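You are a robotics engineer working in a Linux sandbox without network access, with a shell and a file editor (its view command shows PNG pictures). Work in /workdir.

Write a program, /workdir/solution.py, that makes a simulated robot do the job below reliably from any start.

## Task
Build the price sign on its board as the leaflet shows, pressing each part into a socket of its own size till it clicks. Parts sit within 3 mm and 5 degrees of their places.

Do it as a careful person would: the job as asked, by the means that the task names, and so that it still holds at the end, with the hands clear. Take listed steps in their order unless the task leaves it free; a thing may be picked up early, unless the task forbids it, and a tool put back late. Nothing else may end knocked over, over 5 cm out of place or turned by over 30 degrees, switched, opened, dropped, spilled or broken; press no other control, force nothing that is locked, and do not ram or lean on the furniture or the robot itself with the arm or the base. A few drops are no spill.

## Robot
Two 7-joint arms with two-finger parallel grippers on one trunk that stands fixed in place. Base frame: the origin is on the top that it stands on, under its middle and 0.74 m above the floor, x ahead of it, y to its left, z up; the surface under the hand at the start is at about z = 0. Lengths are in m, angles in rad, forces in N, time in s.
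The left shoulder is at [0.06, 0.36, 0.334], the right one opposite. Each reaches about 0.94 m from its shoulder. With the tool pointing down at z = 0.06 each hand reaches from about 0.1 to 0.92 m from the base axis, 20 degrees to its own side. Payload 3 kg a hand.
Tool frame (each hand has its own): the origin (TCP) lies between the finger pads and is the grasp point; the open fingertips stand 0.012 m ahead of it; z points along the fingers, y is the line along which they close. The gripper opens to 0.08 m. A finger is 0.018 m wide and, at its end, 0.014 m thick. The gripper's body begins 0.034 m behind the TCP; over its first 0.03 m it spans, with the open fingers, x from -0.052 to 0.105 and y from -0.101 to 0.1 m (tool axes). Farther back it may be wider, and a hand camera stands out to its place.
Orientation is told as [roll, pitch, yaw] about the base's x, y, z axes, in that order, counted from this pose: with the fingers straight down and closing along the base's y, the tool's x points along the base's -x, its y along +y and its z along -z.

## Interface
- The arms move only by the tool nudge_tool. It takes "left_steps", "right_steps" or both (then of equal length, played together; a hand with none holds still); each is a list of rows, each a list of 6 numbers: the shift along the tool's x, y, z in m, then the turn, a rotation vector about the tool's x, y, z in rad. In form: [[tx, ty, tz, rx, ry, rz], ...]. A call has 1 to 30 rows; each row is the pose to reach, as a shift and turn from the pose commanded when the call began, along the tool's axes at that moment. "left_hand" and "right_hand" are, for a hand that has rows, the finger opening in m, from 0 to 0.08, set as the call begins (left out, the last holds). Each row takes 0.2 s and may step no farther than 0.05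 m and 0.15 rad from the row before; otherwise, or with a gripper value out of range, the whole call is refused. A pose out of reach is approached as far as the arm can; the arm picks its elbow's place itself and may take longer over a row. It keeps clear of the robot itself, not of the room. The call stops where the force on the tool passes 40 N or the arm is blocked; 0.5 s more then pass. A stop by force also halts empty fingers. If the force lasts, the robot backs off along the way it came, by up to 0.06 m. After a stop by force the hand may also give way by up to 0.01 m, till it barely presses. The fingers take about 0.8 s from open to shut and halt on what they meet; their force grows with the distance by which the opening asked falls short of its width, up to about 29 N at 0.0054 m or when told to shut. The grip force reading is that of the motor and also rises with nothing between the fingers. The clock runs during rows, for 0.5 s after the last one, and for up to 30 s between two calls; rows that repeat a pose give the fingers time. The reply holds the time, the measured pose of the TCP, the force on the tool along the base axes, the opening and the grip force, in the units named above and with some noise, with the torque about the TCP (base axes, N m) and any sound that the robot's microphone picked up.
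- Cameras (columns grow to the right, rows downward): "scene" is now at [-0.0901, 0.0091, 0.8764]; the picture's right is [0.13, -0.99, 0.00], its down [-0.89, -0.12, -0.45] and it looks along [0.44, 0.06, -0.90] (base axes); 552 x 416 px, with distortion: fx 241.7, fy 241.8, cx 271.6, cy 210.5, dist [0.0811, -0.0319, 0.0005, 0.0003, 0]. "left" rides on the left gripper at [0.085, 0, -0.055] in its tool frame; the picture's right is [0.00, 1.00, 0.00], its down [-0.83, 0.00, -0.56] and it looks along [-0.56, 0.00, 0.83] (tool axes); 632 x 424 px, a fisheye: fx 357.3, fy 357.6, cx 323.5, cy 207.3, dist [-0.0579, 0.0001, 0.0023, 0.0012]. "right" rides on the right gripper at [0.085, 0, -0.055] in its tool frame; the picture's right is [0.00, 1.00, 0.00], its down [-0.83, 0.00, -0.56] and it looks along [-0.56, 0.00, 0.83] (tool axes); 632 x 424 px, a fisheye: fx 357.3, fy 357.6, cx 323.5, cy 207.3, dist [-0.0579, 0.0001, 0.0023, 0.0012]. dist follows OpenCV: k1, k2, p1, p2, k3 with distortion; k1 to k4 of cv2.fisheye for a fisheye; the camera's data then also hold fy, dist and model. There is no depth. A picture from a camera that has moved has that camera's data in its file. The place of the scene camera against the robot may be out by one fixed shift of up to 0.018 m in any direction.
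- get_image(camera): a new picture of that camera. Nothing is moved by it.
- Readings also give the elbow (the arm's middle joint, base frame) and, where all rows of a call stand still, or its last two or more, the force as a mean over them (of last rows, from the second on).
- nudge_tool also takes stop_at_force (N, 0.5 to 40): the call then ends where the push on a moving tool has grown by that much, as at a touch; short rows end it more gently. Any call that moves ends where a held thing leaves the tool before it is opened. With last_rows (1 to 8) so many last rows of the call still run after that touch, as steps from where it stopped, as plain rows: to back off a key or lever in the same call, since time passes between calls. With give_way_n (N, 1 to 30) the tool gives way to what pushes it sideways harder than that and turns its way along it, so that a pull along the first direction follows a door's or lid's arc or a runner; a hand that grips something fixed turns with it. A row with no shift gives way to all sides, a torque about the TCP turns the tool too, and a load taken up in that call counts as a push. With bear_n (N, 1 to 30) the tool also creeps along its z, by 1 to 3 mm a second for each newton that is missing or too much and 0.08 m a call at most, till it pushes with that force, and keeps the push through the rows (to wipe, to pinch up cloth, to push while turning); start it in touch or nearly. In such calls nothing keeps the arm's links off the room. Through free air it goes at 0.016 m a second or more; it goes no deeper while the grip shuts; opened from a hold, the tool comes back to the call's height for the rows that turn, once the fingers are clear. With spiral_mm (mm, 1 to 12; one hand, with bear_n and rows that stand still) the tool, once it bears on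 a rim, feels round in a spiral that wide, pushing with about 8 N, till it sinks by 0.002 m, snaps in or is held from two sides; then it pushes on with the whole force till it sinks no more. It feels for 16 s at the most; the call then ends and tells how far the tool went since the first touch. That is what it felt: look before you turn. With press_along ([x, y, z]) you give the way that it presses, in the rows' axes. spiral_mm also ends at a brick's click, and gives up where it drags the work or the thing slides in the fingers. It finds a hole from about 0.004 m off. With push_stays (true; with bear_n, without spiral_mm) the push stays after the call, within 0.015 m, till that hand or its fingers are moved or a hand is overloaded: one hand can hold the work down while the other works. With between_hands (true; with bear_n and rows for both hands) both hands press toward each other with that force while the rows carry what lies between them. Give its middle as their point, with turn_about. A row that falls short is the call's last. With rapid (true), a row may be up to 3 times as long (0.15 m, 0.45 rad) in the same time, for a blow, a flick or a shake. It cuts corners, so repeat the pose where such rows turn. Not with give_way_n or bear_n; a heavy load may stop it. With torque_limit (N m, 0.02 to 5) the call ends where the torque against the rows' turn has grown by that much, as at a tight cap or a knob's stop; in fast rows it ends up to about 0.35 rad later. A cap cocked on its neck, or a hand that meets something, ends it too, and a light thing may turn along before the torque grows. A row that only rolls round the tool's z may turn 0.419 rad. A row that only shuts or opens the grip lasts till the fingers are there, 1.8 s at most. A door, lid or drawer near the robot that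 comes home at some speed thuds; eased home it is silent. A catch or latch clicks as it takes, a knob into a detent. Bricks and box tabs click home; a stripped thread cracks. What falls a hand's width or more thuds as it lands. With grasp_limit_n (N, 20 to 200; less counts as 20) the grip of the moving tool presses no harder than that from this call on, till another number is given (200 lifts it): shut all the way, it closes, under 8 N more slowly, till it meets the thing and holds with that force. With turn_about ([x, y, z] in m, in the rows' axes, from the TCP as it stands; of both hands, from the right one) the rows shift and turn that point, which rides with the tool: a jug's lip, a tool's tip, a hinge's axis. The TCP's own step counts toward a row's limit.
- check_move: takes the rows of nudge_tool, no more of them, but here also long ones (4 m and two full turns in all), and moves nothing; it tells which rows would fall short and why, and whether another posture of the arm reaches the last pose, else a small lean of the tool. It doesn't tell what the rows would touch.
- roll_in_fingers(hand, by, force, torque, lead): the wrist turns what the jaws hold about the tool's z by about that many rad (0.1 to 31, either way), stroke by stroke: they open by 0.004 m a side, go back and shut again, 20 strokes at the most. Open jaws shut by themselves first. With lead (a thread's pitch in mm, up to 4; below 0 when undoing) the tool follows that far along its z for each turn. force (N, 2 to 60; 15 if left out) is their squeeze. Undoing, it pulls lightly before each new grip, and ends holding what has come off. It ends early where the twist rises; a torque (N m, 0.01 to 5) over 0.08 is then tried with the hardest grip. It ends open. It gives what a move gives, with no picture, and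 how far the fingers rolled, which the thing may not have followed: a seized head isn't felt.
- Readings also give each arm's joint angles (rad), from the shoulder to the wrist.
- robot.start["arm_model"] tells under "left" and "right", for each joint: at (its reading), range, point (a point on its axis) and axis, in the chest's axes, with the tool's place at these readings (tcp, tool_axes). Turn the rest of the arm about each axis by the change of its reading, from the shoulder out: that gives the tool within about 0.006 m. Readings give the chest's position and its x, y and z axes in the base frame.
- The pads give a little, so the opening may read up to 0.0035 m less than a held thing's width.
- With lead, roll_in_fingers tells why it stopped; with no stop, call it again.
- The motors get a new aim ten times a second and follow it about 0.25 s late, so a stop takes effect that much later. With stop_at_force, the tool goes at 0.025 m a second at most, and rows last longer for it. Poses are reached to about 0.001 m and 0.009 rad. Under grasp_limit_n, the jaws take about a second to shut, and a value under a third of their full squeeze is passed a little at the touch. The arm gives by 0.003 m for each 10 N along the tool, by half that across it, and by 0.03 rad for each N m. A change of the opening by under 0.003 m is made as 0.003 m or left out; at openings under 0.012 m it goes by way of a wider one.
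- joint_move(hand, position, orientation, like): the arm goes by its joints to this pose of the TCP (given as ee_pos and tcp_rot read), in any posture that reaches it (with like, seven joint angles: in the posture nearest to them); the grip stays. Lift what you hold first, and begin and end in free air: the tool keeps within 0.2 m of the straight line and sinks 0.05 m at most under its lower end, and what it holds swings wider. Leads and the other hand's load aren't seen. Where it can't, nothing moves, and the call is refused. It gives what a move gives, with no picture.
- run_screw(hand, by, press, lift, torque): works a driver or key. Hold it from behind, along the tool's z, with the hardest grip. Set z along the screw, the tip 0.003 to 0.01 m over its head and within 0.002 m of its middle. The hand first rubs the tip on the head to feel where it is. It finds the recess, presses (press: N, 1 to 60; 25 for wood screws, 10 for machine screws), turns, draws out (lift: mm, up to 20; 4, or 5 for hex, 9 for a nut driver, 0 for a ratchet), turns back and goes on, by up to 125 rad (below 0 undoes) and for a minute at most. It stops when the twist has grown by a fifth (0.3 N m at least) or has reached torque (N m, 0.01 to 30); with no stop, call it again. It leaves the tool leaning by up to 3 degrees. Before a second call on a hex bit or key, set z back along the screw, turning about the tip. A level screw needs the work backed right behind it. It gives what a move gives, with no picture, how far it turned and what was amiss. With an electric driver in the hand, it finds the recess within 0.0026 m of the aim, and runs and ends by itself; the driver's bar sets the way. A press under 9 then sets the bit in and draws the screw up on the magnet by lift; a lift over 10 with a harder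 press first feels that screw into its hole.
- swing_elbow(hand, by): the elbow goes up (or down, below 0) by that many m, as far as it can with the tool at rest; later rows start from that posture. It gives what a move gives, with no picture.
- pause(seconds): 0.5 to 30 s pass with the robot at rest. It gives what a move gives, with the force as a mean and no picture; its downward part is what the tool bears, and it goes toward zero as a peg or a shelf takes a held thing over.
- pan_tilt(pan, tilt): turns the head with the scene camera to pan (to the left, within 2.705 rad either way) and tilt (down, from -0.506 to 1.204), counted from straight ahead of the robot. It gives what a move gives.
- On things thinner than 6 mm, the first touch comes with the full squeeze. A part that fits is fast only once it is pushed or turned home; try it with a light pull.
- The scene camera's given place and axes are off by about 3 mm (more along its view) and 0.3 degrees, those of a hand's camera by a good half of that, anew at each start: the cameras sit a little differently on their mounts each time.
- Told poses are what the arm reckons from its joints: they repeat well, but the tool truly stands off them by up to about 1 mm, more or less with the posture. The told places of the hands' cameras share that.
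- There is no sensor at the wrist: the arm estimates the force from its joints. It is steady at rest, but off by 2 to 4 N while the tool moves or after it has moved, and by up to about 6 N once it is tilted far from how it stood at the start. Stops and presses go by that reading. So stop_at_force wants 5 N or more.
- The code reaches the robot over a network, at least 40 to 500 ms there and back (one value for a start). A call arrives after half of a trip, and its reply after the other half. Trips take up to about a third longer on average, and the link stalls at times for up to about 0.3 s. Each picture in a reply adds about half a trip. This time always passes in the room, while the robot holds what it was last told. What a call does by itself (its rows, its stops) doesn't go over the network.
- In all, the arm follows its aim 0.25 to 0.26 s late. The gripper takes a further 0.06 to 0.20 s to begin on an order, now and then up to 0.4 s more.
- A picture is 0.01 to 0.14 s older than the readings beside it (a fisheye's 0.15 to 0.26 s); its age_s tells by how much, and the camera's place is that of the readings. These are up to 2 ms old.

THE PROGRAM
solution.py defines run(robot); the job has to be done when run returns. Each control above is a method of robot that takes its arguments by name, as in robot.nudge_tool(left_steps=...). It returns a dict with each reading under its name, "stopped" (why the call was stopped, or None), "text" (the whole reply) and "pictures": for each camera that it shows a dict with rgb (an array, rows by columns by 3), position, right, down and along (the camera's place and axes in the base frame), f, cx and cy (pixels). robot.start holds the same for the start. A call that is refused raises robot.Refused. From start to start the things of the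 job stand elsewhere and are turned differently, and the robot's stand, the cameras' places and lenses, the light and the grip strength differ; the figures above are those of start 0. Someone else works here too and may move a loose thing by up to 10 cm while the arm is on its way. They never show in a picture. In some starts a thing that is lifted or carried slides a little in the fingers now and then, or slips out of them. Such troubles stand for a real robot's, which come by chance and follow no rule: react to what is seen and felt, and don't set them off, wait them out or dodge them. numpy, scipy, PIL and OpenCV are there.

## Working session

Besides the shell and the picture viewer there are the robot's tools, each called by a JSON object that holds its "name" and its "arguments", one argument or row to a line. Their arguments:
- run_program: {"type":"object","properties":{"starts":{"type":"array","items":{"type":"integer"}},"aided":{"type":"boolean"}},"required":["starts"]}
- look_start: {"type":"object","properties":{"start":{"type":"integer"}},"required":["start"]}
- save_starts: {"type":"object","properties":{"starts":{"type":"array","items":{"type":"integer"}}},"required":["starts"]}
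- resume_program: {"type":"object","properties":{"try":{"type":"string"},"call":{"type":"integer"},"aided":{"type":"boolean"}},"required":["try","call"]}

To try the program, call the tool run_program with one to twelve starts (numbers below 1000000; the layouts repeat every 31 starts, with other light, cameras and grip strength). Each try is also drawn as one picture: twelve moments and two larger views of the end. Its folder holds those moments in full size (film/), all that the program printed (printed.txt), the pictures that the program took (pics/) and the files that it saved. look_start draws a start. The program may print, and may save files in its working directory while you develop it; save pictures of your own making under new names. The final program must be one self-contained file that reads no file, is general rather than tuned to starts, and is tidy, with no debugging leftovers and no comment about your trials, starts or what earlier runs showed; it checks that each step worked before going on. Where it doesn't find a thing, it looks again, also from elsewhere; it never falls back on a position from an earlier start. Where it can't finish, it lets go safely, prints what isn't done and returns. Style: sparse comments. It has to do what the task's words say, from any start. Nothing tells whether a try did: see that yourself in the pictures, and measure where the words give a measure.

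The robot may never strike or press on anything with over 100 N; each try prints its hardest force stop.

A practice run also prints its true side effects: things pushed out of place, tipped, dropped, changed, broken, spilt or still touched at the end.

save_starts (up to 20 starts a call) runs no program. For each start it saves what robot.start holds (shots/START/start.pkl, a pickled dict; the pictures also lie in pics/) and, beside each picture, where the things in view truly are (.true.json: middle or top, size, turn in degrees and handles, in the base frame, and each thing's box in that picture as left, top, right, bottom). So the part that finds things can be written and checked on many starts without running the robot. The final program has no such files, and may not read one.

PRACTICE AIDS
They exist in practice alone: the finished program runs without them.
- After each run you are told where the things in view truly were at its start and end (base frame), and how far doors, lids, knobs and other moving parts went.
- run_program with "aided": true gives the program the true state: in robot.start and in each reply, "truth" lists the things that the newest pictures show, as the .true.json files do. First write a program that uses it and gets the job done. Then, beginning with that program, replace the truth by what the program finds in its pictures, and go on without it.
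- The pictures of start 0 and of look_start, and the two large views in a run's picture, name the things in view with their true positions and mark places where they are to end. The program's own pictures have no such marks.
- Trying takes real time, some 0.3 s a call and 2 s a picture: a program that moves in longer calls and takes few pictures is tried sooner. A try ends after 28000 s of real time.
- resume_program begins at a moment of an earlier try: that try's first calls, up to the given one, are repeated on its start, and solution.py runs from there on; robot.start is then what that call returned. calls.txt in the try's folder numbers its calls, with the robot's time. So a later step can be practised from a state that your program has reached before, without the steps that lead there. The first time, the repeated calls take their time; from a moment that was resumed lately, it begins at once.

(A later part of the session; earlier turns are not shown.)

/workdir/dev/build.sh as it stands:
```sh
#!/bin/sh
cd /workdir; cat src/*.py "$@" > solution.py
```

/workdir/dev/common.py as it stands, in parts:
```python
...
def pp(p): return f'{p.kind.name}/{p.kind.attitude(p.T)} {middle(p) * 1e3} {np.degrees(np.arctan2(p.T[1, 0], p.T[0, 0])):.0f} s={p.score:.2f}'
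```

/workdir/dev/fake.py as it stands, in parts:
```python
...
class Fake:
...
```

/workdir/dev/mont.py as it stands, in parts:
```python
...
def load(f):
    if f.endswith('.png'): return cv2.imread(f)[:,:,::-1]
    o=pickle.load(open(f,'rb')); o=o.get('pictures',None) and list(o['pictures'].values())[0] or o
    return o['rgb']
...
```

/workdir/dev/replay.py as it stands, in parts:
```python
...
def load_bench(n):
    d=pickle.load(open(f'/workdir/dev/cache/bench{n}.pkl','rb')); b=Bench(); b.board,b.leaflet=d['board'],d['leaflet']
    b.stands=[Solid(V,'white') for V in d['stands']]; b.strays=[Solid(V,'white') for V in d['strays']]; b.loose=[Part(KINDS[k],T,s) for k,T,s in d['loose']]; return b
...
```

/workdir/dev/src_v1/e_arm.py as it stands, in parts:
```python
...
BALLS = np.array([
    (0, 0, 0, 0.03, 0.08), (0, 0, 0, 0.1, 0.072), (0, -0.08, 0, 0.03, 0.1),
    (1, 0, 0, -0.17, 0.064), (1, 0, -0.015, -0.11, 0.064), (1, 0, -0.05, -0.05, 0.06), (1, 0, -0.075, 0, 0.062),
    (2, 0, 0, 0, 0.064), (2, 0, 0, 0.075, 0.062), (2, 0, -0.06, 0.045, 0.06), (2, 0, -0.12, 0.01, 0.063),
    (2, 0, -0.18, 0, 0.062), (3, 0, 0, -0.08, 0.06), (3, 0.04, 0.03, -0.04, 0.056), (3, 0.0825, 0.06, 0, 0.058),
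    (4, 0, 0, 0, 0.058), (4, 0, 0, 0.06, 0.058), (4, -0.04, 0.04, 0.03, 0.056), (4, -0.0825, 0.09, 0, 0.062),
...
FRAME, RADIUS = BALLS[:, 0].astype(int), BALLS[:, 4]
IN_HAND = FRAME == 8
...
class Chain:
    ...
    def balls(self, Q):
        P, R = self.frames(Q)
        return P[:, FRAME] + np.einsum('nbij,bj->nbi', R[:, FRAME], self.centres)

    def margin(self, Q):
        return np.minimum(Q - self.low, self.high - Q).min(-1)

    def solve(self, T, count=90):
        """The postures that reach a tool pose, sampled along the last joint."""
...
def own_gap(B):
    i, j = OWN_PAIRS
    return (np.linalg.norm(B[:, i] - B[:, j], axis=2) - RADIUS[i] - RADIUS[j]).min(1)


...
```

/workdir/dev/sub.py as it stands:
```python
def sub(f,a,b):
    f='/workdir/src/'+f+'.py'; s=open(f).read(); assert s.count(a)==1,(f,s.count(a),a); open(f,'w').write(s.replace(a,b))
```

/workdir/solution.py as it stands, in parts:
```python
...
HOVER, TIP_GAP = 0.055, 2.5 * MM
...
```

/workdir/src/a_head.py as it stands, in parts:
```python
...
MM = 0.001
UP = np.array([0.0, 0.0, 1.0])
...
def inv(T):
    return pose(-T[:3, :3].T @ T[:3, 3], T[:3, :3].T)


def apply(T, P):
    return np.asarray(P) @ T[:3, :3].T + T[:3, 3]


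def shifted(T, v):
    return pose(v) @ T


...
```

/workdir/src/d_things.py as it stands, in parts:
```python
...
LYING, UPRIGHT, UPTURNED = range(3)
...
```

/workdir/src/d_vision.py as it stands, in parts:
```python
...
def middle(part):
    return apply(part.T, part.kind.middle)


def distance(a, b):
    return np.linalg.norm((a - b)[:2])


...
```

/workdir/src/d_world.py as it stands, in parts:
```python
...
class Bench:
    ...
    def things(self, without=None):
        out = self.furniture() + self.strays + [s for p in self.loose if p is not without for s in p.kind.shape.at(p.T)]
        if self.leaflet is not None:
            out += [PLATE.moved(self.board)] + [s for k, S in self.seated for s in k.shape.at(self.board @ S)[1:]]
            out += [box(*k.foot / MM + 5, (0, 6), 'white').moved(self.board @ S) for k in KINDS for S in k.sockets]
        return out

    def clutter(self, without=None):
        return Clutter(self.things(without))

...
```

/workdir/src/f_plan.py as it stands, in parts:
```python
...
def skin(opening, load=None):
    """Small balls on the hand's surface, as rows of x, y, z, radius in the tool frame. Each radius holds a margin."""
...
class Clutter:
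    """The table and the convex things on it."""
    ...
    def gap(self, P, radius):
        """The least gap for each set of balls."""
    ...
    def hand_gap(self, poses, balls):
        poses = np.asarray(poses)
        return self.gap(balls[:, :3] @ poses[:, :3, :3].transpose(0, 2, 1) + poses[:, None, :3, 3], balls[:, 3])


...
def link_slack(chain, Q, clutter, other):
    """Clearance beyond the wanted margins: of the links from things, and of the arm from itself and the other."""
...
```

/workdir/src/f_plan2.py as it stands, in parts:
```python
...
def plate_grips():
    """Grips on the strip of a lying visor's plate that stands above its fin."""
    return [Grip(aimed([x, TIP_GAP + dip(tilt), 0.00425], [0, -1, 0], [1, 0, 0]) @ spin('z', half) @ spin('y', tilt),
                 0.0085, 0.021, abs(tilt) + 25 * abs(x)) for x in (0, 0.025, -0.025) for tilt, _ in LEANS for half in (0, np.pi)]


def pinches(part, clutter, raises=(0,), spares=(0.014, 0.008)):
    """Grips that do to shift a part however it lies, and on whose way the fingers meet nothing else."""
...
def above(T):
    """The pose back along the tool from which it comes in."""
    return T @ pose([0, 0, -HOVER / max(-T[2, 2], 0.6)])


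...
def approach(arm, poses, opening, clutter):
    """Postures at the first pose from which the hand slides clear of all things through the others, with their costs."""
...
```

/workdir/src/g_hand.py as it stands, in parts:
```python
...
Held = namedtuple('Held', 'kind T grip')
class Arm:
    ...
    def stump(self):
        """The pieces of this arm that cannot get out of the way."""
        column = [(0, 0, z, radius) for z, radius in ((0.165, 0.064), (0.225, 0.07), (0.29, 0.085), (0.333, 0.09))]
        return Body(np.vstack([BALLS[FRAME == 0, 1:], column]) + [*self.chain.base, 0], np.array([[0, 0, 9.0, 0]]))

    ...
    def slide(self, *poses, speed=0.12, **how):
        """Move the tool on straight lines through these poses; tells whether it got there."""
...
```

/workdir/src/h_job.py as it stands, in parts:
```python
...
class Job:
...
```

View /workdir/dev/m0.png

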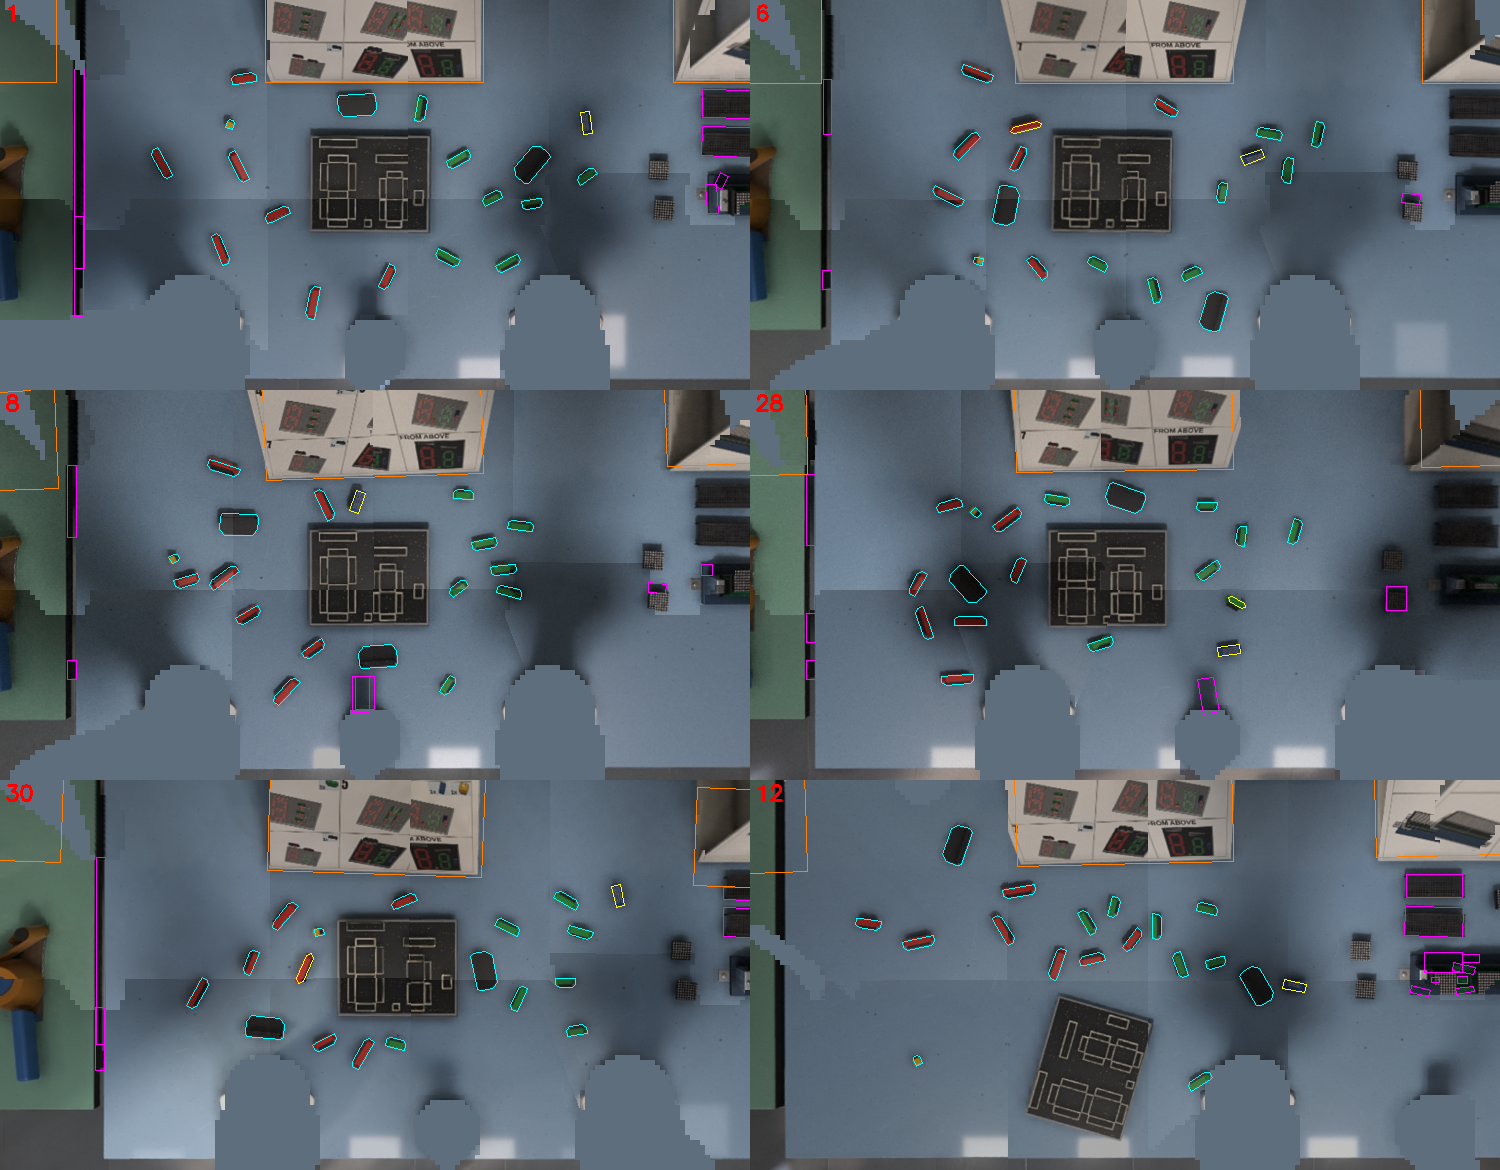

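```bash
cd /workdir/dev; export OMP_NUM_THREADS=1; cat > e1.py <<'E'
from sub import sub
sub('h_job','''        others = plate_grips() * (attitude == LYING) if kind.finned else pinches(part, clutter)
''','''        others = pinches(part, clutter)
        if kind.finned:
            others = [g for g in others if g.width > kind.foot[0]] + plate_grips() if attitude == LYING else []
''')
sub('f_plan2','if size[axis] > 0.07 or skew','if size[axis] > 0.077 or skew')
E
python3 e1.py; cat > t11.py <<'E'
from fake import *
for n,at in ((12,(0.098,0.457)),):
    start=pickle.load(open(f'/workdir/shots/{n}/start.pkl','rb')); robot=Fake(start); job=Job(robot); b=job.bench=load_bench(n)
    part=min(b.loose,key=lambda p:distance(middle(p),np.array([*at,0]))); print(pp(part), part.T[:3,2], b.leaflet[:3,3], b.board[:3,3])
    cl=b.clutter(part)
    gs=pinches(part,Clutter([],-1)); gaps=np.array([min(cl.hand_gap([part.T@g.G],skin(w))[0] for w in (g.gape,g.width)) for g in gs])
    for i in np.argsort(-gaps)[:12]:
        g=gs[i]; T=part.T@g.G
        out=[]
        for a in job.arms[:1]:
            Q=a.chain.solve(T); Q=Q[a.chain.margin(Q)>0.06] if len(Q) else Q
            out.append((len(Q), len(Q) and round(1e3*own_gap(a.chain.balls(Q)).max(),1), len(Q) and round(1e3*link_slack(a.chain,Q,cl,a.other.stump()).max(),1), len(approach(a,[above(T),T],g.gape,cl)[0])))
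        sk=skin(g.gape); each=cl.gap(apply(T,sk[:,:3])[:,None],sk[:,3:]); 
        print(round(gaps[i]*1e3,1), round(g.cost,2), round(g.width*1e3),'r',round(1e3*np.hypot(T[0,3]-0.06,T[1,3]-0.36)), T[:3,2], out, sk[each.argmin()]*1e3)
E
python3 t11.py;  (timeout 560 python3 fake.py 1 6 8 > f0.txt 2>&1 &  timeout 560 python3 fake.py 28 30 29 > f1.txt 2>&1; wait); cat f0.txt f1.txt | cut -c1-400
```

```text
long green bar/0 [ 98.1  457.01   6.  ] -57 s=0.88 [-0.84 -0.55  0.  ] [0.53 0.61 0.  ] [0.12 0.68 0.02]
-1.3 3.8 18 r 115 [ 0.19 -0.82 -0.54] [(44, np.float64(1.9), np.float64(-16.1), 0)] [ 7.5 22.1 10.5  3. ]
-1.3 3.32 18 r 115 [ 0.19 -0.82 -0.54] [(44, np.float64(1.9), np.float64(-16.1), 0)] [ 7.5 19.6 10.5  3. ]
-1.8 2.53 18 r 118 [ 0.09 -0.38 -0.92] [(54, np.float64(-6.6), np.float64(-24.6), 0)] [-46.  -7. -52.  10.]
-1.8 3.01 18 r 118 [ 0.09 -0.38 -0.92] [(54, np.float64(-6.6), np.float64(-24.6), 0)] [-46.  -7. -52.  10.]
-2.1 3.54 18 r 120 [ 0.18 -0.78 -0.6 ] [(44, np.float64(8.2), np.float64(-9.8), 0)] [-20. -90. -62.  16.]
-2.1 3.06 18 r 120 [ 0.18 -0.78 -0.6 ] [(44, np.float64(8.2), np.float64(-9.8), 0)] [-20. -90. -62.  16.]
-2.3 3.35 50 r 111 [-0.7  -0.46 -0.54] [(53, np.float64(-3.6), np.float64(-21.6), 0)] [-20.  90. -62.  16.]
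-2.3 2.88 50 r 111 [-0.7  -0.46 -0.54] [(53, np.float64(-3.6), np.float64(-21.6), 0)] [-20.  90. -62.  16.]
-2.3 3.8 18 r 120 [ 0.19 -0.82 -0.54] [(44, np.float64(8.0), np.float64(-10.0), 0)] [-20. -90. -62.  16.]
-2.3 4.29 18 r 120 [ 0.19 -0.82 -0.54] [(44, np.float64(8.0), np.float64(-10.0), 0)] [-20. -90. -62.  16.]
-2.3 3.35 50 r 114 [-0.7  -0.46 -0.54] [(53, np.float64(-0.8), np.float64(-18.8), 0)] [-20.  90. -62.  16.]
-2.3 3.83 50 r 114 [-0.7  -0.46 -0.54] [(53, np.float64(-0.8), np.float64(-18.8), 0)] [-20.  90. -62.  16.]
1 19s moves 155 short 0 max 5.0 {'detour': 5, 'long gree[ 171. -265.] g1.5': 1}  
6 14s moves 146 short 0 max 4.9 {'yellow do[178. 291.] g1.2': 1, 'detour': 2}  
8 18s moves 161 short 0 max 4.4 {'detour': 6}  
28 21s moves 209 short 0 max 4.9 {'long red [120. 501.] g1.4': 1, 'detour': 4}  
30 26s moves 174 short 0 max 4.9 {'detour': 3, 'visor[205. 367.] g2.0': 1}  
29 20s moves 162 short 0 max 3.4 {'detour': 3, 'there is no place for the long green bar': 1}  
```

```bash
cd /workdir/dev; export OMP_NUM_THREADS=1; cat > e1.py <<'E'
from sub import sub
sub('e_arm','''                      if FRAME[i] <= 2 and FRAME[j] >= 5 and BALLS[j, 3] > -0.15 and BALLS[i, 2] > -0.15
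''','''                      if IN_HAND[j] <= FRAME[i] <= 2 and FRAME[j] >= 5 and BALLS[j, 3] > -0.15 and BALLS[i, 2] > -0.15
''')
sub('f_plan','''    """The table and the convex things on it."""

    def __init__(self, solids, floor=0.0):''','''    """The table and the convex things on it, each shrunk by the give."""

    def __init__(self, solids, floor=0.0, give=0.0):''')
sub('f_plan','np.c_[s.N, s.d], (n, 4))','np.c_[s.N, s.d + give], (n, 4))')
sub('d_world','''    def clutter(self, without=None):
        return Clutter(self.things(without))''','''    def clutter(self, without=None, give=0.0):
        return Clutter(self.things(without), give=give)''')
sub('h_job','''        for planner, easy in ((self.direct, 4.5), (self.detour, 0)):
            plans += [p for part in parts for p in planner(part, seating, self.bench.clutter(part))]
''','''        for planner, give, easy in ((self.direct, 0, 4.5), (self.detour, 0, 9), (self.detour, 2.5 * MM, 0)):
            plans += [p for part in parts for p in planner(part, seating, self.bench.clutter(part, give))]
''')
E
python3 e1.py; python3 t11.py; python3 fake.py 12 | tail -22
```

```text
long green bar/0 [ 98.1  457.01   6.  ] -57 s=0.88 [-0.84 -0.55  0.  ] [0.53 0.61 0.  ] [0.12 0.68 0.02]
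-1.3 3.8 18 r 115 [ 0.19 -0.82 -0.54] [(44, np.float64(30.4), np.float64(-3.6), 0)] [ 7.5 22.1 10.5  3. ]
-1.3 3.32 18 r 115 [ 0.19 -0.82 -0.54] [(44, np.float64(30.4), np.float64(-3.6), 0)] [ 7.5 19.6 10.5  3. ]
-1.8 2.53 18 r 118 [ 0.09 -0.38 -0.92] [(54, np.float64(45.4), np.float64(6.0), 0)] [-46.  -7. -52.  10.]
-1.8 3.01 18 r 118 [ 0.09 -0.38 -0.92] [(54, np.float64(45.4), np.float64(6.0), 0)] [-46.  -7. -52.  10.]
-2.1 3.54 18 r 120 [ 0.18 -0.78 -0.6 ] [(44, np.float64(30.7), np.float64(-0.2), 0)] [-20. -90. -62.  16.]
-2.1 3.06 18 r 120 [ 0.18 -0.78 -0.6 ] [(44, np.float64(30.7), np.float64(-0.2), 0)] [-20. -90. -62.  16.]
-2.3 3.35 50 r 111 [-0.7  -0.46 -0.54] [(53, np.float64(27.3), np.float64(-3.6), 0)] [-20.  90. -62.  16.]
-2.3 2.88 50 r 111 [-0.7  -0.46 -0.54] [(53, np.float64(27.3), np.float64(-3.6), 0)] [-20.  90. -62.  16.]
-2.3 3.8 18 r 120 [ 0.19 -0.82 -0.54] [(44, np.float64(35.5), np.float64(-3.6), 0)] [-20. -90. -62.  16.]
-2.3 4.29 18 r 120 [ 0.19 -0.82 -0.54] [(44, np.float64(35.5), np.float64(-3.6), 0)] [-20. -90. -62.  16.]
-2.3 3.35 50 r 114 [-0.7  -0.46 -0.54] [(53, np.float64(29.6), np.float64(-3.6), 0)] [-20.  90. -62.  16.]
-2.3 3.83 50 r 114 [-0.7  -0.46 -0.54] [(53, np.float64(29.6), np.float64(-3.6), 0)] [-20.  90. -62.  16.]
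   right 1.71 long green bar/0 [357.88 254.32   6.  ] 135 s=0.30 None 0.0s
   left 5.12 long green bar/0 [330.23 496.67   6.  ] 19 s=0.87 [0.35 0.25 0.01] 1.7s
   right 2.09 long green bar/0 [357.88 254.32   6.  ] 135 s=0.30 None 0.0s
   left 8.64 long green bar/0 [ 98.1  457.01   6.  ] -57 s=0.88 [0.35 0.22 0.01] 0.3s
   left 8.64 long green bar/0 [ 98.1  457.01   6.  ] -57 s=0.88 [0.35 0.22 0.01] 0.3s
   left 8.64 long green bar/0 [ 98.1  457.01   6.  ] -57 s=0.88 [0.35 0.22 0.01] 0.3s
   left 8.85 long green bar/0 [ 98.1  457.01   6.  ] -57 s=0.88 [0.35 0.22 0.01] 0.3s
   left 8.8 long green bar/0 [ 98.1  457.01   6.  ] -57 s=0.88 [0.36 0.24 0.01] 0.3s
   left 9.34 long green bar/0 [ 98.1  457.01   6.  ] -57 s=0.88 [0.35 0.2  0.01] 0.3s
   left 8.68 long green bar/0 [ 98.1  457.01   6.  ] -57 s=0.88 [0.38 0.22 0.01] 0.3s
   left 9.06 long green bar/0 [ 98.1  457.01   6.  ] -57 s=0.88 [0.35 0.22 0.01] 0.3s
   left 8.79 long green bar/0 [ 98.1  457.01   6.  ] -57 s=0.88 [0.34 0.16 0.01] 0.3s
   left 9.18 long green bar/0 [ 98.1  457.01   6.  ] -57 s=0.88 [0.33 0.15 0.01] 0.3s
   left 8.82 long green bar/0 [ 98.1  457.01   6.  ] -57 s=0.88 [0.35 0.22 0.01] 0.3s
   left 8.89 long green bar/0 [ 98.1  457.01   6.  ] -57 s=0.88 [0.35 0.22 0.01] 0.3s
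   left 2.41 blue driver/1 [287.89 267.3   11.  ] 77 s=0.68 None 0.0s
   left 4.44 yellow dot/0 [ 138.97 1021.36    7.  ] -64 s=0.72 [0.35 0.25 0.01] 0.2s
   right 2.03 yellow dot/0 [357.88 254.32   7.  ] 135 s=0.30 None 0.0s
   right 2.4 visor/0 [289.   341.05   5.67] 30 s=0.94 None 0.0s
   left 3.44 visor/0 [570.25 943.1    5.67] 161 s=0.92 [0.37 0.21 0.01] 0.2s
   right 0.91 visor/0 [385.94 222.38   5.67] 135 s=0.30 None 0.0s
12 35s moves 232 short 0 max 9.3 {'detour': 15, 'long gree[ 98. 457.] g3.0': 11, 'the long green bar lies otherwise than it seemed': 12, 'long gree[ 98. 457.] g3.5': 1} LEFT ['long green bar/0 [ 98.1  457.01   6.  ] -57 s=0.88']
```

```bash
cd /workdir; grep -n "def come_over" -A32 src/h_job.py
```

```text
303:    def come_over(self, arm, part, ways):
304-        """Hover over a part and look at it again; returns the part as it is now and the grip."""
305-        bench, kind, place = self.bench, part.kind, middle(part)
306-        grip = self.go(arm, ways)
307-        arm.jaws(grip.gape)
308-        view = arm.view()
309-        if bench.on_board(place, 0.1):
310-            self.check_board(view)
311-        seen = [p for p in bench.note(view, place, 0.11) if p.kind is kind and distance(middle(p), place) < 0.015]
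312-        if not seen:
313-            arm.snags.append(arm.T)
314-            raise Trouble(f'the {kind.name} is not where it was', place)
315-        bench.add(seen[0])
316-        T = kind.like(seen[0].T, part.T)
317-        if turned(T, part.T) > 0.25 or bench.clutter(seen[0]).hand_gap([T @ grip.G], skin(grip.gape))[0] < -1.5 * MM:
318-            raise Trouble(f'the {kind.name} lies otherwise than it seemed')
319-        return seen[0], T @ grip.G, grip
320-
321-    @staticmethod
322-    def take(arm, goal, grip, name):
323-        """Come down from above and shut the fingers on a thing."""
324-        start = arm.T
325-        arrived = arm.slide(goal @ pose([0, 0, -0.035])) and arm.slide(goal, stop_at_force=12)
326-        if arrived and apart(arm.T, goal) > 0.8 * MM:
327-            arm.slide(goal)
328-        if not (arrived and arm.grasp(grip.width)):
329-            arm.snags.append(start)
330-            arm.jaws(grip.gape)
331-            arm.slide(start)
332-            raise Trouble(f'the fingers missed the {name}', goal[:3, 3])
333-
334-    def pick(self, arm, part, ways):
335-        part, goal, grip = self.come_over(arm, part, ways)
```

```bash
cd /workdir/dev; export OMP_NUM_THREADS=1; cat > e1.py <<'E'
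from sub import sub
sub('h_job','bench.clutter(seen[0]).hand_gap([T @ grip.G], skin(grip.gape))[0] < -1.5 * MM','bench.clutter(seen[0], GIVE).hand_gap([T @ grip.G], skin(grip.gape))[0] < -0.5 * MM')
sub('h_job','(self.detour, 2.5 * MM, 0)','(self.detour, GIVE, 0)')
sub('f_plan2','HOVER, TIP_GAP = 0.055, 2.5 * MM','HOVER, TIP_GAP, GIVE = 0.055, 2.5 * MM, 2.5 * MM')
sub('h_job','''        arm.load = Held(part.kind, inv(grip.G), grip)
        arm.slide(above(goal))''','''        arm.load = Held(part.kind, inv(grip.G), grip)
        arm.slide(shifted(goal, UP * 0.01), above(goal))''')
E
python3 e1.py; (timeout 570 python3 fake.py $(seq 0 2 30) > f0.txt 2>&1 &  timeout 570 python3 fake.py $(seq 1 2 30) > f1.txt 2>&1; wait); sort -n f0.txt f1.txt | cut -c1-300
```

```text
0 22s moves 143 short 0 max 4.1 {'detour': 3, 'shift [37.  0.  0.] at 6 True': 1, 'long red [199. 359.] g1.2': 1}  
1 23s moves 155 short 0 max 5.0 {'detour': 5, 'long gree[ 171. -265.] g1.5': 1}  
2 19s moves 169 short 0 max 6.5 {'detour': 6, 'long red [159. 254.] g2.0': 1, 'yellow do[500. 232.] g2.1': 1, 'visor[154. 505.] g1.2': 1}  
3 24s moves 174 short 0 max 4.9 {'detour': 7, 'long red [487.  25.] g1.6': 1, 'long red [562. 273.] g1.5': 1, 'visor[134.  29.] g1.5': 1}  
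4 17s moves 160 short 0 max 2.9 {}  
5 27s moves 170 short 0 max 4.1 {'short red[237. 320.] g1.2': 1, 'detour': 4}  
6 17s moves 146 short 0 max 4.5 {'yellow do[178. 291.] g1.2': 1, 'detour': 2}  
7 17s moves 158 short 0 max 4.7 {'detour': 4, 'long red [102.  20.] g1.5': 1, 'long gree[  63. -222.] g1.2': 1}  
8 18s moves 157 short 0 max 4.4 {'detour': 6}  
9 27s moves 168 short 0 max 5.0 {'short red[254. 368.] g1.2': 1, 'detour': 4, 'shift [37.  0.  0.] at 6 True': 1}  
10 23s moves 197 short 1 max 4.7 {'short red[202. 373.] g1.2': 1, 'detour': 4}  
11 25s moves 201 short 0 max 6.4 {'detour': 8, 'short red[172. 312.] g1.5': 1, 'shift [37.  0.  0.] at 9 True': 1}  
12 40s moves 228 short 0 max 8.6 {'detour': 16, 'long gree[ 98. 457.] g3.0': 1}  
13 19s moves 161 short 0 max 4.1 {'detour': 4, 'short gre[ 245. -424.] g1.2': 1}  
14 21s moves 172 short 0 max 4.9 {'detour': 4, 'shift [22.  0.  0.] at 15 True': 1}  
15 19s moves 173 short 0 max 4.5 {'detour': 5, 'long red [568. 368.] g1.5': 1, 'visor[204. 485.] g1.2': 1}  
16 20s moves 176 short 0 max 4.4 {'short red[291. 418.] g1.2': 1, 'detour': 4, 'visor[260. 328.] g1.4': 1}  
17 22s moves 174 short 0 max 5.5 {'detour': 6, 'long red [216. 417.] g1.4': 1, 'long red [204. 314.] g1.4': 1, 'short gre[ 144. -279.] g2.0': 1}  
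18 18s moves 163 short 0 max 4.2 {'long red [156.  31.] g1.2': 1, 'detour': 4}  
19 20s moves 147 short 0 max 3.7 {'detour': 2, 'short red[551. 362.] g1.5': 1}  
20 18s moves 170 short 0 max 3.1 {'detour': 1}  
21 20s moves 157 short 0 max 4.9 {'short red[173. 265.] g1.4': 1, 'detour': 2, 'shift [-11.    19.05   0.  ] at 17 True': 1}  
22 20s moves 173 short 0 max 5.3 {'short red[185. 466.] g1.2': 1, 'detour': 5, 'short red[118. 477.] g1.4': 1, 'long gree[102. -25.] g1.2': 1}  
23 18s moves 177 short 0 max 5.0 {'detour': 7, 'long red [197. 295.] g1.5': 1, 'blue driv[128.   5.] g1.9': 1}  
24 16s moves 170 short 0 max 4.4 {'detour': 6, 'long red [540. 153.] g1.5': 1}  
25 16s moves 167 short 0 max 4.7 {'detour': 2, 'yellow do[171. 395.] g1.4': 1}  
26 24s moves 182 short 0 max 5.8 {'detour': 7, 'shift [ 32.04 -18.5    0.  ] at 5 True': 1, 'long red [236. 408.] g1.2': 1, 'short gre[ 217. -412.] g1.9': 1}  
27 19s moves 176 short 0 max 5.1 {'short red[197. 280.] g1.5': 1, 'detour': 5, 'short gre[ 186. -275.] g1.5': 1}  
28 22s moves 200 short 0 max 4.9 {'long red [120. 501.] g1.4': 1, 'detour': 4}  
29 16s moves 162 short 0 max 3.4 {'detour': 3, 'there is no place for the long green bar': 1}  
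30 20s moves 174 short 0 max 4.9 {'detour': 3, 'visor[205. 367.] g2.0': 1}  
```

```bash
cd /workdir; dev/build.sh dev/logged.py dev/debug.py; python3 -m pyflakes solution.py 2>/dev/null | head; df -h /workdir | tail -1; du -sh runs
```

```text
/dev/vda        252G  2.6G   79G   4% /
1.1G	runs
```

{"name": "run_program", "arguments": {
  "starts": [12,5,26,30,17,28],
  "aided": true
}}

```text
start 12: the program ran to its end; ended at 1326 s after 819 calls; force stops 0; side effects: none; picture: runs/024_start12/film.png
truly, at the start (base frame, m): sign board middle [0.123, 0.677, 0.012], turned -16.0 degrees; short red bar middle [0.343, 0.674, 0.007], turned -78.0 degrees; short red bar middle [0.41, 1.12, 0.007], turned 82.0 degrees; short red bar middle [0.38, 0.591, 0.007], turned 142.0 degrees; long red bar middle [0.332, 0.744, 0.007], turned 70.0 degrees; long red bar middle [0.374, 1.018, 0.007], turned -168.0 degrees; long red bar middle [0.476, 0.819, 0.007], turned -170.0 degrees; long red bar middle [0.401, 0.849, 0.007], turned -59.0 degrees; short green bar middle [0.444, 0.442, 0.006], turned -103.0 degrees; short green bar middle [0.334, 0.425, 0.006], turned 106.0 degrees; short green bar middle [0.446, 0.629, 0.006], turned 167.0 degrees; long green bar middle [0.33, 0.498, 0.006], turned 108.0 degrees; long green bar middle [0.408, 0.543, 0.006], turned -91.0 degrees; long green bar middle [0.416, 0.682, 0.006], turned -60.0 degrees; long green bar middle [0.099, 0.46, 0.006], turned 33.0 degrees; yellow dot middle [0.14, 1.021, 0.007], turned 27.0 degrees
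truly, at the end (base frame, m): sign board middle [0.125, 0.672, 0.012], turned -16.0 degrees; short red bar middle [0.076, 0.742, 0.027], turned 164.0 degrees; short red bar middle [0.058, 0.677, 0.027], turned 164.0 degrees; short red bar middle [0.04, 0.611, 0.027], turned -15.0 degrees; long red bar middle [0.075, 0.637, 0.027], turned -16.0 degrees; long red bar middle [0.093, 0.702, 0.027], turned -16.0 degrees; long red bar middle [0.023, 0.651, 0.027], turned -16.0 degrees; long red bar middle [0.041, 0.717, 0.027], turned -16.0 degrees; short green bar middle [0.172, 0.685, 0.027], turned 165.0 degrees; short green bar middle [0.143, 0.581, 0.027], turned -16.0 degrees; short green bar middle [0.158, 0.633, 0.027], turned 165.0 degrees; long green bar middle [0.172, 0.601, 0.027], turned -16.0 degrees; long green bar middle [0.144, 0.665, 0.027], turned -15.0 degrees; long green bar middle [0.186, 0.653, 0.027], turned 164.0 degrees; long green bar middle [0.099, 0.46, 0.006], turned 33.0 degrees; yellow dot middle [0.095, 0.596, 0.027], turned 74.0 degrees
Trying again: the long green bar lies otherwise than it seemed
Trying again: no hand gets at the long green bar
Trying again: no hand gets at the long green bar
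Trying again: no hand gets at the long green bar
Trying again: no hand gets at the long green bar
Trying again: no hand gets at the long green bar
Trying again: no hand gets at the long green bar
Trying again: no hand gets at the long green bar
Trying again: no hand gets at the long green bar
Trying again: no hand gets at the long green bar
Trying again: no hand gets at the long green bar
Trying again: no hand gets at the long green bar
Trying again: the yellow dot is not where it was
Not done: 1 x long green bar

start 5: the program ran to its end; ended at 1266 s after 676 calls; force stops 0; side effects: none; picture: runs/024_start5/film.png
truly, at the start (base frame, m): sign board middle [0.325, 0.0, 0.012], turned -90.0 degrees; short red bar middle [0.239, 0.321, 0.007], turned -7.0 degrees; short red bar middle [0.338, 0.389, 0.007], turned 4.0 degrees; short red bar middle [0.27, 0.278, 0.007], turned -5.0 degrees; long red bar middle [0.142, -0.051, 0.007], turned -121.0 degrees; long red bar middle [0.135, 0.044, 0.007], turned 84.0 degrees; long red bar middle [0.38, 0.165, 0.007], turned 122.0 degrees; long red bar middle [0.144, 0.18, 0.007], turned 148.0 degrees; short green bar middle [0.18, -0.128, 0.006], turned 26.0 degrees; short green bar middle [0.488, -0.067, 0.006], turned -157.0 degrees; long green bar middle [0.354, -0.305, 0.006], turned -27.0 degrees; long green bar middle [0.144, -0.199, 0.006], turned 127.0 degrees; long green bar middle [0.357, -0.233, 0.006], turned -22.0 degrees; long green bar middle [0.295, -0.304, 0.006], turned -169.0 degrees; yellow dot middle [0.343, 0.227, 0.007], turned -47.0 degrees; blue driver middle [0.539, -0.319, 0.01], turned 1.0 degrees
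truly, at the end (base frame, m): sign board middle [0.322, -0.002, 0.012], turned -90.0 degrees; short red bar middle [0.308, 0.064, 0.027], turned 90.0 degrees; short red bar middle [0.24, 0.064, 0.027], turned 90.0 degrees; short red bar middle [0.376, 0.064, 0.027], turned 90.0 degrees; long red bar middle [0.274, 0.037, 0.027], turned 90.0 degrees; long red bar middle [0.274, 0.091, 0.027], turned -90.0 degrees; long red bar middle [0.342, 0.037, 0.027], turned 90.0 degrees; long red bar middle [0.342, 0.091, 0.027], turned -90.0 degrees; short green bar middle [0.347, -0.044, 0.027], turned 90.0 degrees; short green bar middle [0.239, -0.044, 0.027], turned -90.0 degrees; short green bar middle [0.293, -0.044, 0.027], turned -91.0 degrees; long green bar middle [0.32, -0.066, 0.027], turned 90.0 degrees; long green bar middle [0.266, -0.066, 0.027], turned -90.0 degrees; long green bar middle [0.32, -0.022, 0.027], turned -91.0 degrees; long green bar middle [0.266, -0.022, 0.027], turned -90.0 degrees; yellow dot middle [0.24, 0.006, 0.027], turned -180.0 degrees
Trying again: the fingers missed the short green bar
Trying again: the fingers missed the short green bar
The sign is built.

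start 26: the program ran to its end; ended at 1319 s after 775 calls; force stops 2, the hardest at 40 N; side effects: none; picture: runs/024_start26/film.png
truly, at the start (base frame, m): sign board middle [0.216, 0.003, 0.012], turned 17.0 degrees; short red bar middle [0.197, 0.221, 0.007], turned 139.0 degrees; short red bar middle [0.35, 0.312, 0.007], turned 98.0 degrees; short red bar middle [0.038, 0.191, 0.007], turned -53.0 degrees; long red bar middle [0.376, 0.399, 0.007], turned -84.0 degrees; long red bar middle [0.237, 0.407, 0.007], turned -69.0 degrees; long red bar middle [0.415, 0.291, 0.007], turned -99.0 degrees; long red bar middle [0.27, 0.278, 0.007], turned -140.0 degrees; short green bar middle [0.074, -0.162, 0.006], turned 36.0 degrees; short green bar middle [0.219, -0.411, 0.006], turned 102.0 degrees; short green bar middle [0.424, 0.031, 0.006], turned -81.0 degrees; long green bar middle [0.415, -0.309, 0.006], turned -1.0 degrees; long green bar middle [0.422, -0.035, 0.006], turned -109.0 degrees; long green bar middle [0.188, -0.191, 0.006], turned 18.0 degrees; long green bar middle [0.273, -0.349, 0.006], turned -62.0 degrees; yellow dot middle [0.274, 0.495, 0.007], turned 2.0 degrees
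truly, at the end (base frame, m): sign board middle [0.221, -0.015, 0.012], turned 17.0 degrees; short red bar middle [0.162, -0.048, 0.027], turned 17.0 degrees; short red bar middle [0.182, -0.113, 0.027], turned 17.0 degrees; short red bar middle [0.142, 0.017, 0.027], turned 17.0 degrees; long red bar middle [0.146, -0.089, 0.027], turned -162.0 degrees; long red bar middle [0.178, -0.008, 0.027], turned -163.0 degrees; long red bar middle [0.126, -0.024, 0.027], turned -163.0 degrees; long red bar middle [0.198, -0.073, 0.027], turned -163.0 degrees; short green bar middle [0.27, -0.03, 0.027], turned -163.0 degrees; short green bar middle [0.286, -0.082, 0.027], turned -163.0 degrees; short green bar middle [0.254, 0.021, 0.027], turned -163.0 degrees; long green bar middle [0.257, -0.063, 0.027], turned -163.0 degrees; long green bar middle [0.241, -0.011, 0.027], turned 17.0 degrees; long green bar middle [0.299, -0.05, 0.027], turned -163.0 degrees; long green bar middle [0.283, 0.002, 0.027], turned -163.0 degrees; yellow dot middle [0.238, -0.096, 0.027], turned -73.0 degrees
Trying again: the short red bar is not where it was
Trying again: the long red bar slipped out
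The sign is built.

start 30: the program ran to its end; ended at 1964 s after 1175 calls; force stops 6, the hardest at 40 N; side effects: none; picture: runs/024_start30/film.png
truly, at the start (base frame, m): sign board middle [0.325, 0.1, 0.012], turned -90.0 degrees; short red bar middle [0.337, 0.395, 0.007], turned -23.0 degrees; short red bar middle [0.175, 0.246, 0.007], turned 118.0 degrees; short red bar middle [0.46, 0.089, 0.007], turned -68.0 degrees; long red bar middle [0.155, 0.172, 0.007], turned 59.0 degrees; long red bar middle [0.322, 0.284, 0.007], turned -113.0 degrees; long red bar middle [0.273, 0.499, 0.007], turned -119.0 degrees; long red bar middle [0.43, 0.327, 0.007], turned 50.0 degrees; short green bar middle [0.174, 0.104, 0.006], turned -103.0 degrees; short green bar middle [0.296, -0.235, 0.006], turned 91.0 degrees; short green bar middle [0.202, -0.258, 0.006], turned -81.0 degrees; long green bar middle [0.409, -0.119, 0.006], turned -25.0 degrees; long green bar middle [0.266, -0.141, 0.006], turned 65.0 degrees; long green bar middle [0.396, -0.264, 0.006], turned 164.0 degrees; long green bar middle [0.462, -0.237, 0.006], turned -30.0 degrees; yellow dot middle [0.398, 0.258, 0.007], turned -82.0 degrees
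truly, at the end (base frame, m): sign board middle [0.322, 0.132, 0.012], turned -87.0 degrees; short red bar middle [0.372, 0.201, 0.027], turned 93.0 degrees; short red bar middle [0.237, 0.194, 0.027], turned 92.0 degrees; short red bar middle [0.305, 0.197, 0.027], turned 93.0 degrees; long red bar middle [0.337, 0.226, 0.027], turned -88.0 degrees; long red bar middle [0.34, 0.172, 0.027], turned 93.0 degrees; long red bar middle [0.272, 0.169, 0.027], turned 93.0 degrees; long red bar middle [0.269, 0.223, 0.027], turned -88.0 degrees; short green bar middle [0.348, 0.091, 0.027], turned 93.0 degrees; short green bar middle [0.295, 0.089, 0.027], turned 93.0 degrees; short green bar middle [0.241, 0.086, 0.027], turned 93.0 degrees; long green bar middle [0.323, 0.068, 0.027], turned 93.0 degrees; long green bar middle [0.267, 0.11, 0.027], turned 93.0 degrees; long green bar middle [0.269, 0.066, 0.027], turned 93.0 degrees; long green bar middle [0.321, 0.112, 0.027], turned -87.0 degrees; yellow dot middle [0.239, 0.136, 0.027], turned -175.0 degrees
Trying again: the long red bar slipped out
Trying again: no long red bar was found
Trying again: no long red bar was found
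Trying again: the fingers missed the fallen long red bar
Trying again: no long red bar was found
Trying again: no long red bar was found
Trying again: no long red bar was found
Trying again: no long red bar was found
Trying again: the visor slipped out
Trying again: no hand gets at the visor
Trying again: the fingers missed the fallen visor
Trying again: the fingers missed the fallen visor
Trying again: no hand gets at the visor
Trying again: the fingers missed the fallen visor
Trying again: the fingers missed the fallen visor
Trying again: the fingers missed the fallen visor
Trying again: the fingers missed the fallen visor
Trying again: the fingers missed the fallen visor
Trying again: the visor is not where it was
Trying again: no hand gets at the visor
Trying again: no hand gets at the visor
Not done: 1 x visor

start 17: the program ran to its end; ended at 1095 s after 652 calls; force stops 0; side effects: none; picture: runs/024_start17/film.png
truly, at the start (base frame, m): sign board middle [0.276, 0.067, 0.012], turned -178.0 degrees; short red bar middle [0.343, 0.31, 0.007], turned 41.0 degrees; short red bar middle [0.468, 0.186, 0.007], turned 57.0 degrees; short red bar middle [0.464, 0.016, 0.007], turned -150.0 degrees; long red bar middle [0.204, 0.315, 0.007], turned 106.0 degrees; long red bar middle [0.46, 0.318, 0.007], turned -176.0 degrees; long red bar middle [0.369, 0.463, 0.007], turned 65.0 degrees; long red bar middle [0.215, 0.418, 0.007], turned -113.0 degrees; short green bar middle [0.505, -0.3, 0.006], turned -152.0 degrees; short green bar middle [0.407, -0.255, 0.006], turned -66.0 degrees; short green bar middle [0.144, -0.277, 0.006], turned 86.0 degrees; long green bar middle [0.117, -0.093, 0.006], turned -33.0 degrees; long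 green bar middle [0.321, -0.299, 0.006], turned -170.0 degrees; long green bar middle [0.358, -0.171, 0.006], turned 7.0 degrees; long green bar middle [0.213, -0.164, 0.006], turned 89.0 degrees; yellow dot middle [0.376, 0.24, 0.007], turned 144.0 degrees
truly, at the end (base frame, m): sign board middle [0.274, 0.064, 0.012], turned -178.0 degrees; short red bar middle [0.339, 0.08, 0.027], turned 2.0 degrees; short red bar middle [0.341, 0.012, 0.027], turned 1.0 degrees; short red bar middle [0.338, 0.148, 0.027], turned -178.0 degrees; long red bar middle [0.312, 0.113, 0.027], turned -178.0 degrees; long red bar middle [0.367, 0.047, 0.027], turned 2.0 degrees; long red bar middle [0.313, 0.045, 0.027], turned 2.0 degrees; long red bar middle [0.366, 0.115, 0.027], turned 2.0 degrees; short green bar middle [0.231, 0.092, 0.027], turned -178.0 degrees; short green bar middle [0.233, 0.038, 0.027], turned -178.0 degrees; short green bar middle [0.23, 0.146, 0.027], turned -178.0 degrees; long green bar middle [0.208, 0.118, 0.027], turned -178.0 degrees; long green bar middle [0.252, 0.12, 0.027], turned -178.0 degrees; long green bar middle [0.21, 0.064, 0.027], turned -179.0 degrees; long green bar middle [0.254, 0.066, 0.027], turned -178.0 degrees; yellow dot middle [0.28, 0.146, 0.027], turned -89.0 degrees
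Trying again: the long red bar lies otherwise than it seemed
The sign is built.

start 28: the program ran to its end; ended at 1634 s after 808 calls; force stops 0; side effects: none; picture: runs/024_start28/film.png
truly, at the start (base frame, m): sign board middle [0.325, 0.2, 0.012], turned -90.0 degrees; short red bar middle [0.314, 0.583, 0.007], turned -31.0 degrees; short red bar middle [0.343, 0.382, 0.007], turned -23.0 degrees; short red bar middle [0.472, 0.518, 0.007], turned -75.0 degrees; long red bar middle [0.441, 0.401, 0.007], turned -143.0 degrees; long red bar middle [0.241, 0.477, 0.007], turned -1.0 degrees; long red bar middle [0.235, 0.569, 0.007], turned 109.0 degrees; short green bar middle [0.41, -0.067, 0.006], turned -5.0 degrees; short green bar middle [0.274, -0.054, 0.006], turned 58.0 degrees; short green bar middle [0.468, 0.002, 0.006], turned 89.0 degrees; long green bar middle [0.48, 0.302, 0.006], turned 172.0 degrees; long green bar middle [0.416, -0.173, 0.006], turned -106.0 degrees; long green bar middle [0.337, 0.0, 0.006], turned -144.0 degrees; long green bar middle [0.193, 0.214, 0.006], turned -162.0 degrees; yellow dot middle [0.457, 0.465, 0.007], turned -131.0 degrees; blue driver middle [0.178, -0.043, 0.01], turned -171.0 degrees
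truly, at the end (base frame, m): sign board middle [0.324, 0.198, 0.012], turned -90.0 degrees; short red bar middle [0.378, 0.264, 0.027], turned 90.0 degrees; short red bar middle [0.242, 0.264, 0.027], turned -90.0 degrees; short red bar middle [0.31, 0.264, 0.027], turned -90.0 degrees; long red bar middle [0.344, 0.237, 0.027], turned 90.0 degrees; long red bar middle [0.276, 0.291, 0.027], turned 90.0 degrees; long red bar middle [0.344, 0.291, 0.027], turned 90.0 degrees; long red bar middle [0.276, 0.237, 0.027], turned 90.0 degrees; short green bar middle [0.295, 0.156, 0.027], turned 90.0 degrees; short green bar middle [0.241, 0.156, 0.027], turned 90.0 degrees; short green bar middle [0.349, 0.156, 0.027], turned 90.0 degrees; long green bar middle [0.322, 0.134, 0.027], turned 90.0 degrees; long green bar middle [0.322, 0.178, 0.027], turned -90.0 degrees; long green bar middle [0.268, 0.134, 0.027], turned 90.0 degrees; long green bar middle [0.268, 0.178, 0.027], turned 91.0 degrees; yellow dot middle [0.242, 0.206, 0.027], turned -180.0 degrees
Trying again: the blue driver is not where it was
Trying again: the blue driver lies otherwise than it seemed
Trying again: the blue driver lies otherwise than it seemed
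Trying again: the blue driver lies otherwise than it seemed
Trying again: the blue driver lies otherwise than it seemed
Trying again: the blue driver lies otherwise than it seemed
Trying again: the blue driver lies otherwise than it seemed
Trying again: the blue driver lies otherwise than it seemed
Trying again: the blue driver lies otherwise than it seemed
Trying again: the blue driver lies otherwise than it seemed
Trying again: the blue driver lies otherwise than it seemed
Trying again: the blue driver lies otherwise than it seemed
Trying again: the visor slipped out
Trying again: the fingers missed the fallen visor
Trying again: the fingers missed the fallen visor
Trying again: the fingers missed the fallen visor
Trying again: the fingers missed the fallen visor
Trying again: the fingers missed the fallen visor
Trying again: the fingers missed the fallen visor
Trying again: the fingers missed the fallen visor
Trying again: the fingers missed the fallen visor
Trying again: the fingers missed the fallen visor
Trying again: the fingers missed the fallen visor
Not done: 1 x blue driver, 1 x visor
```

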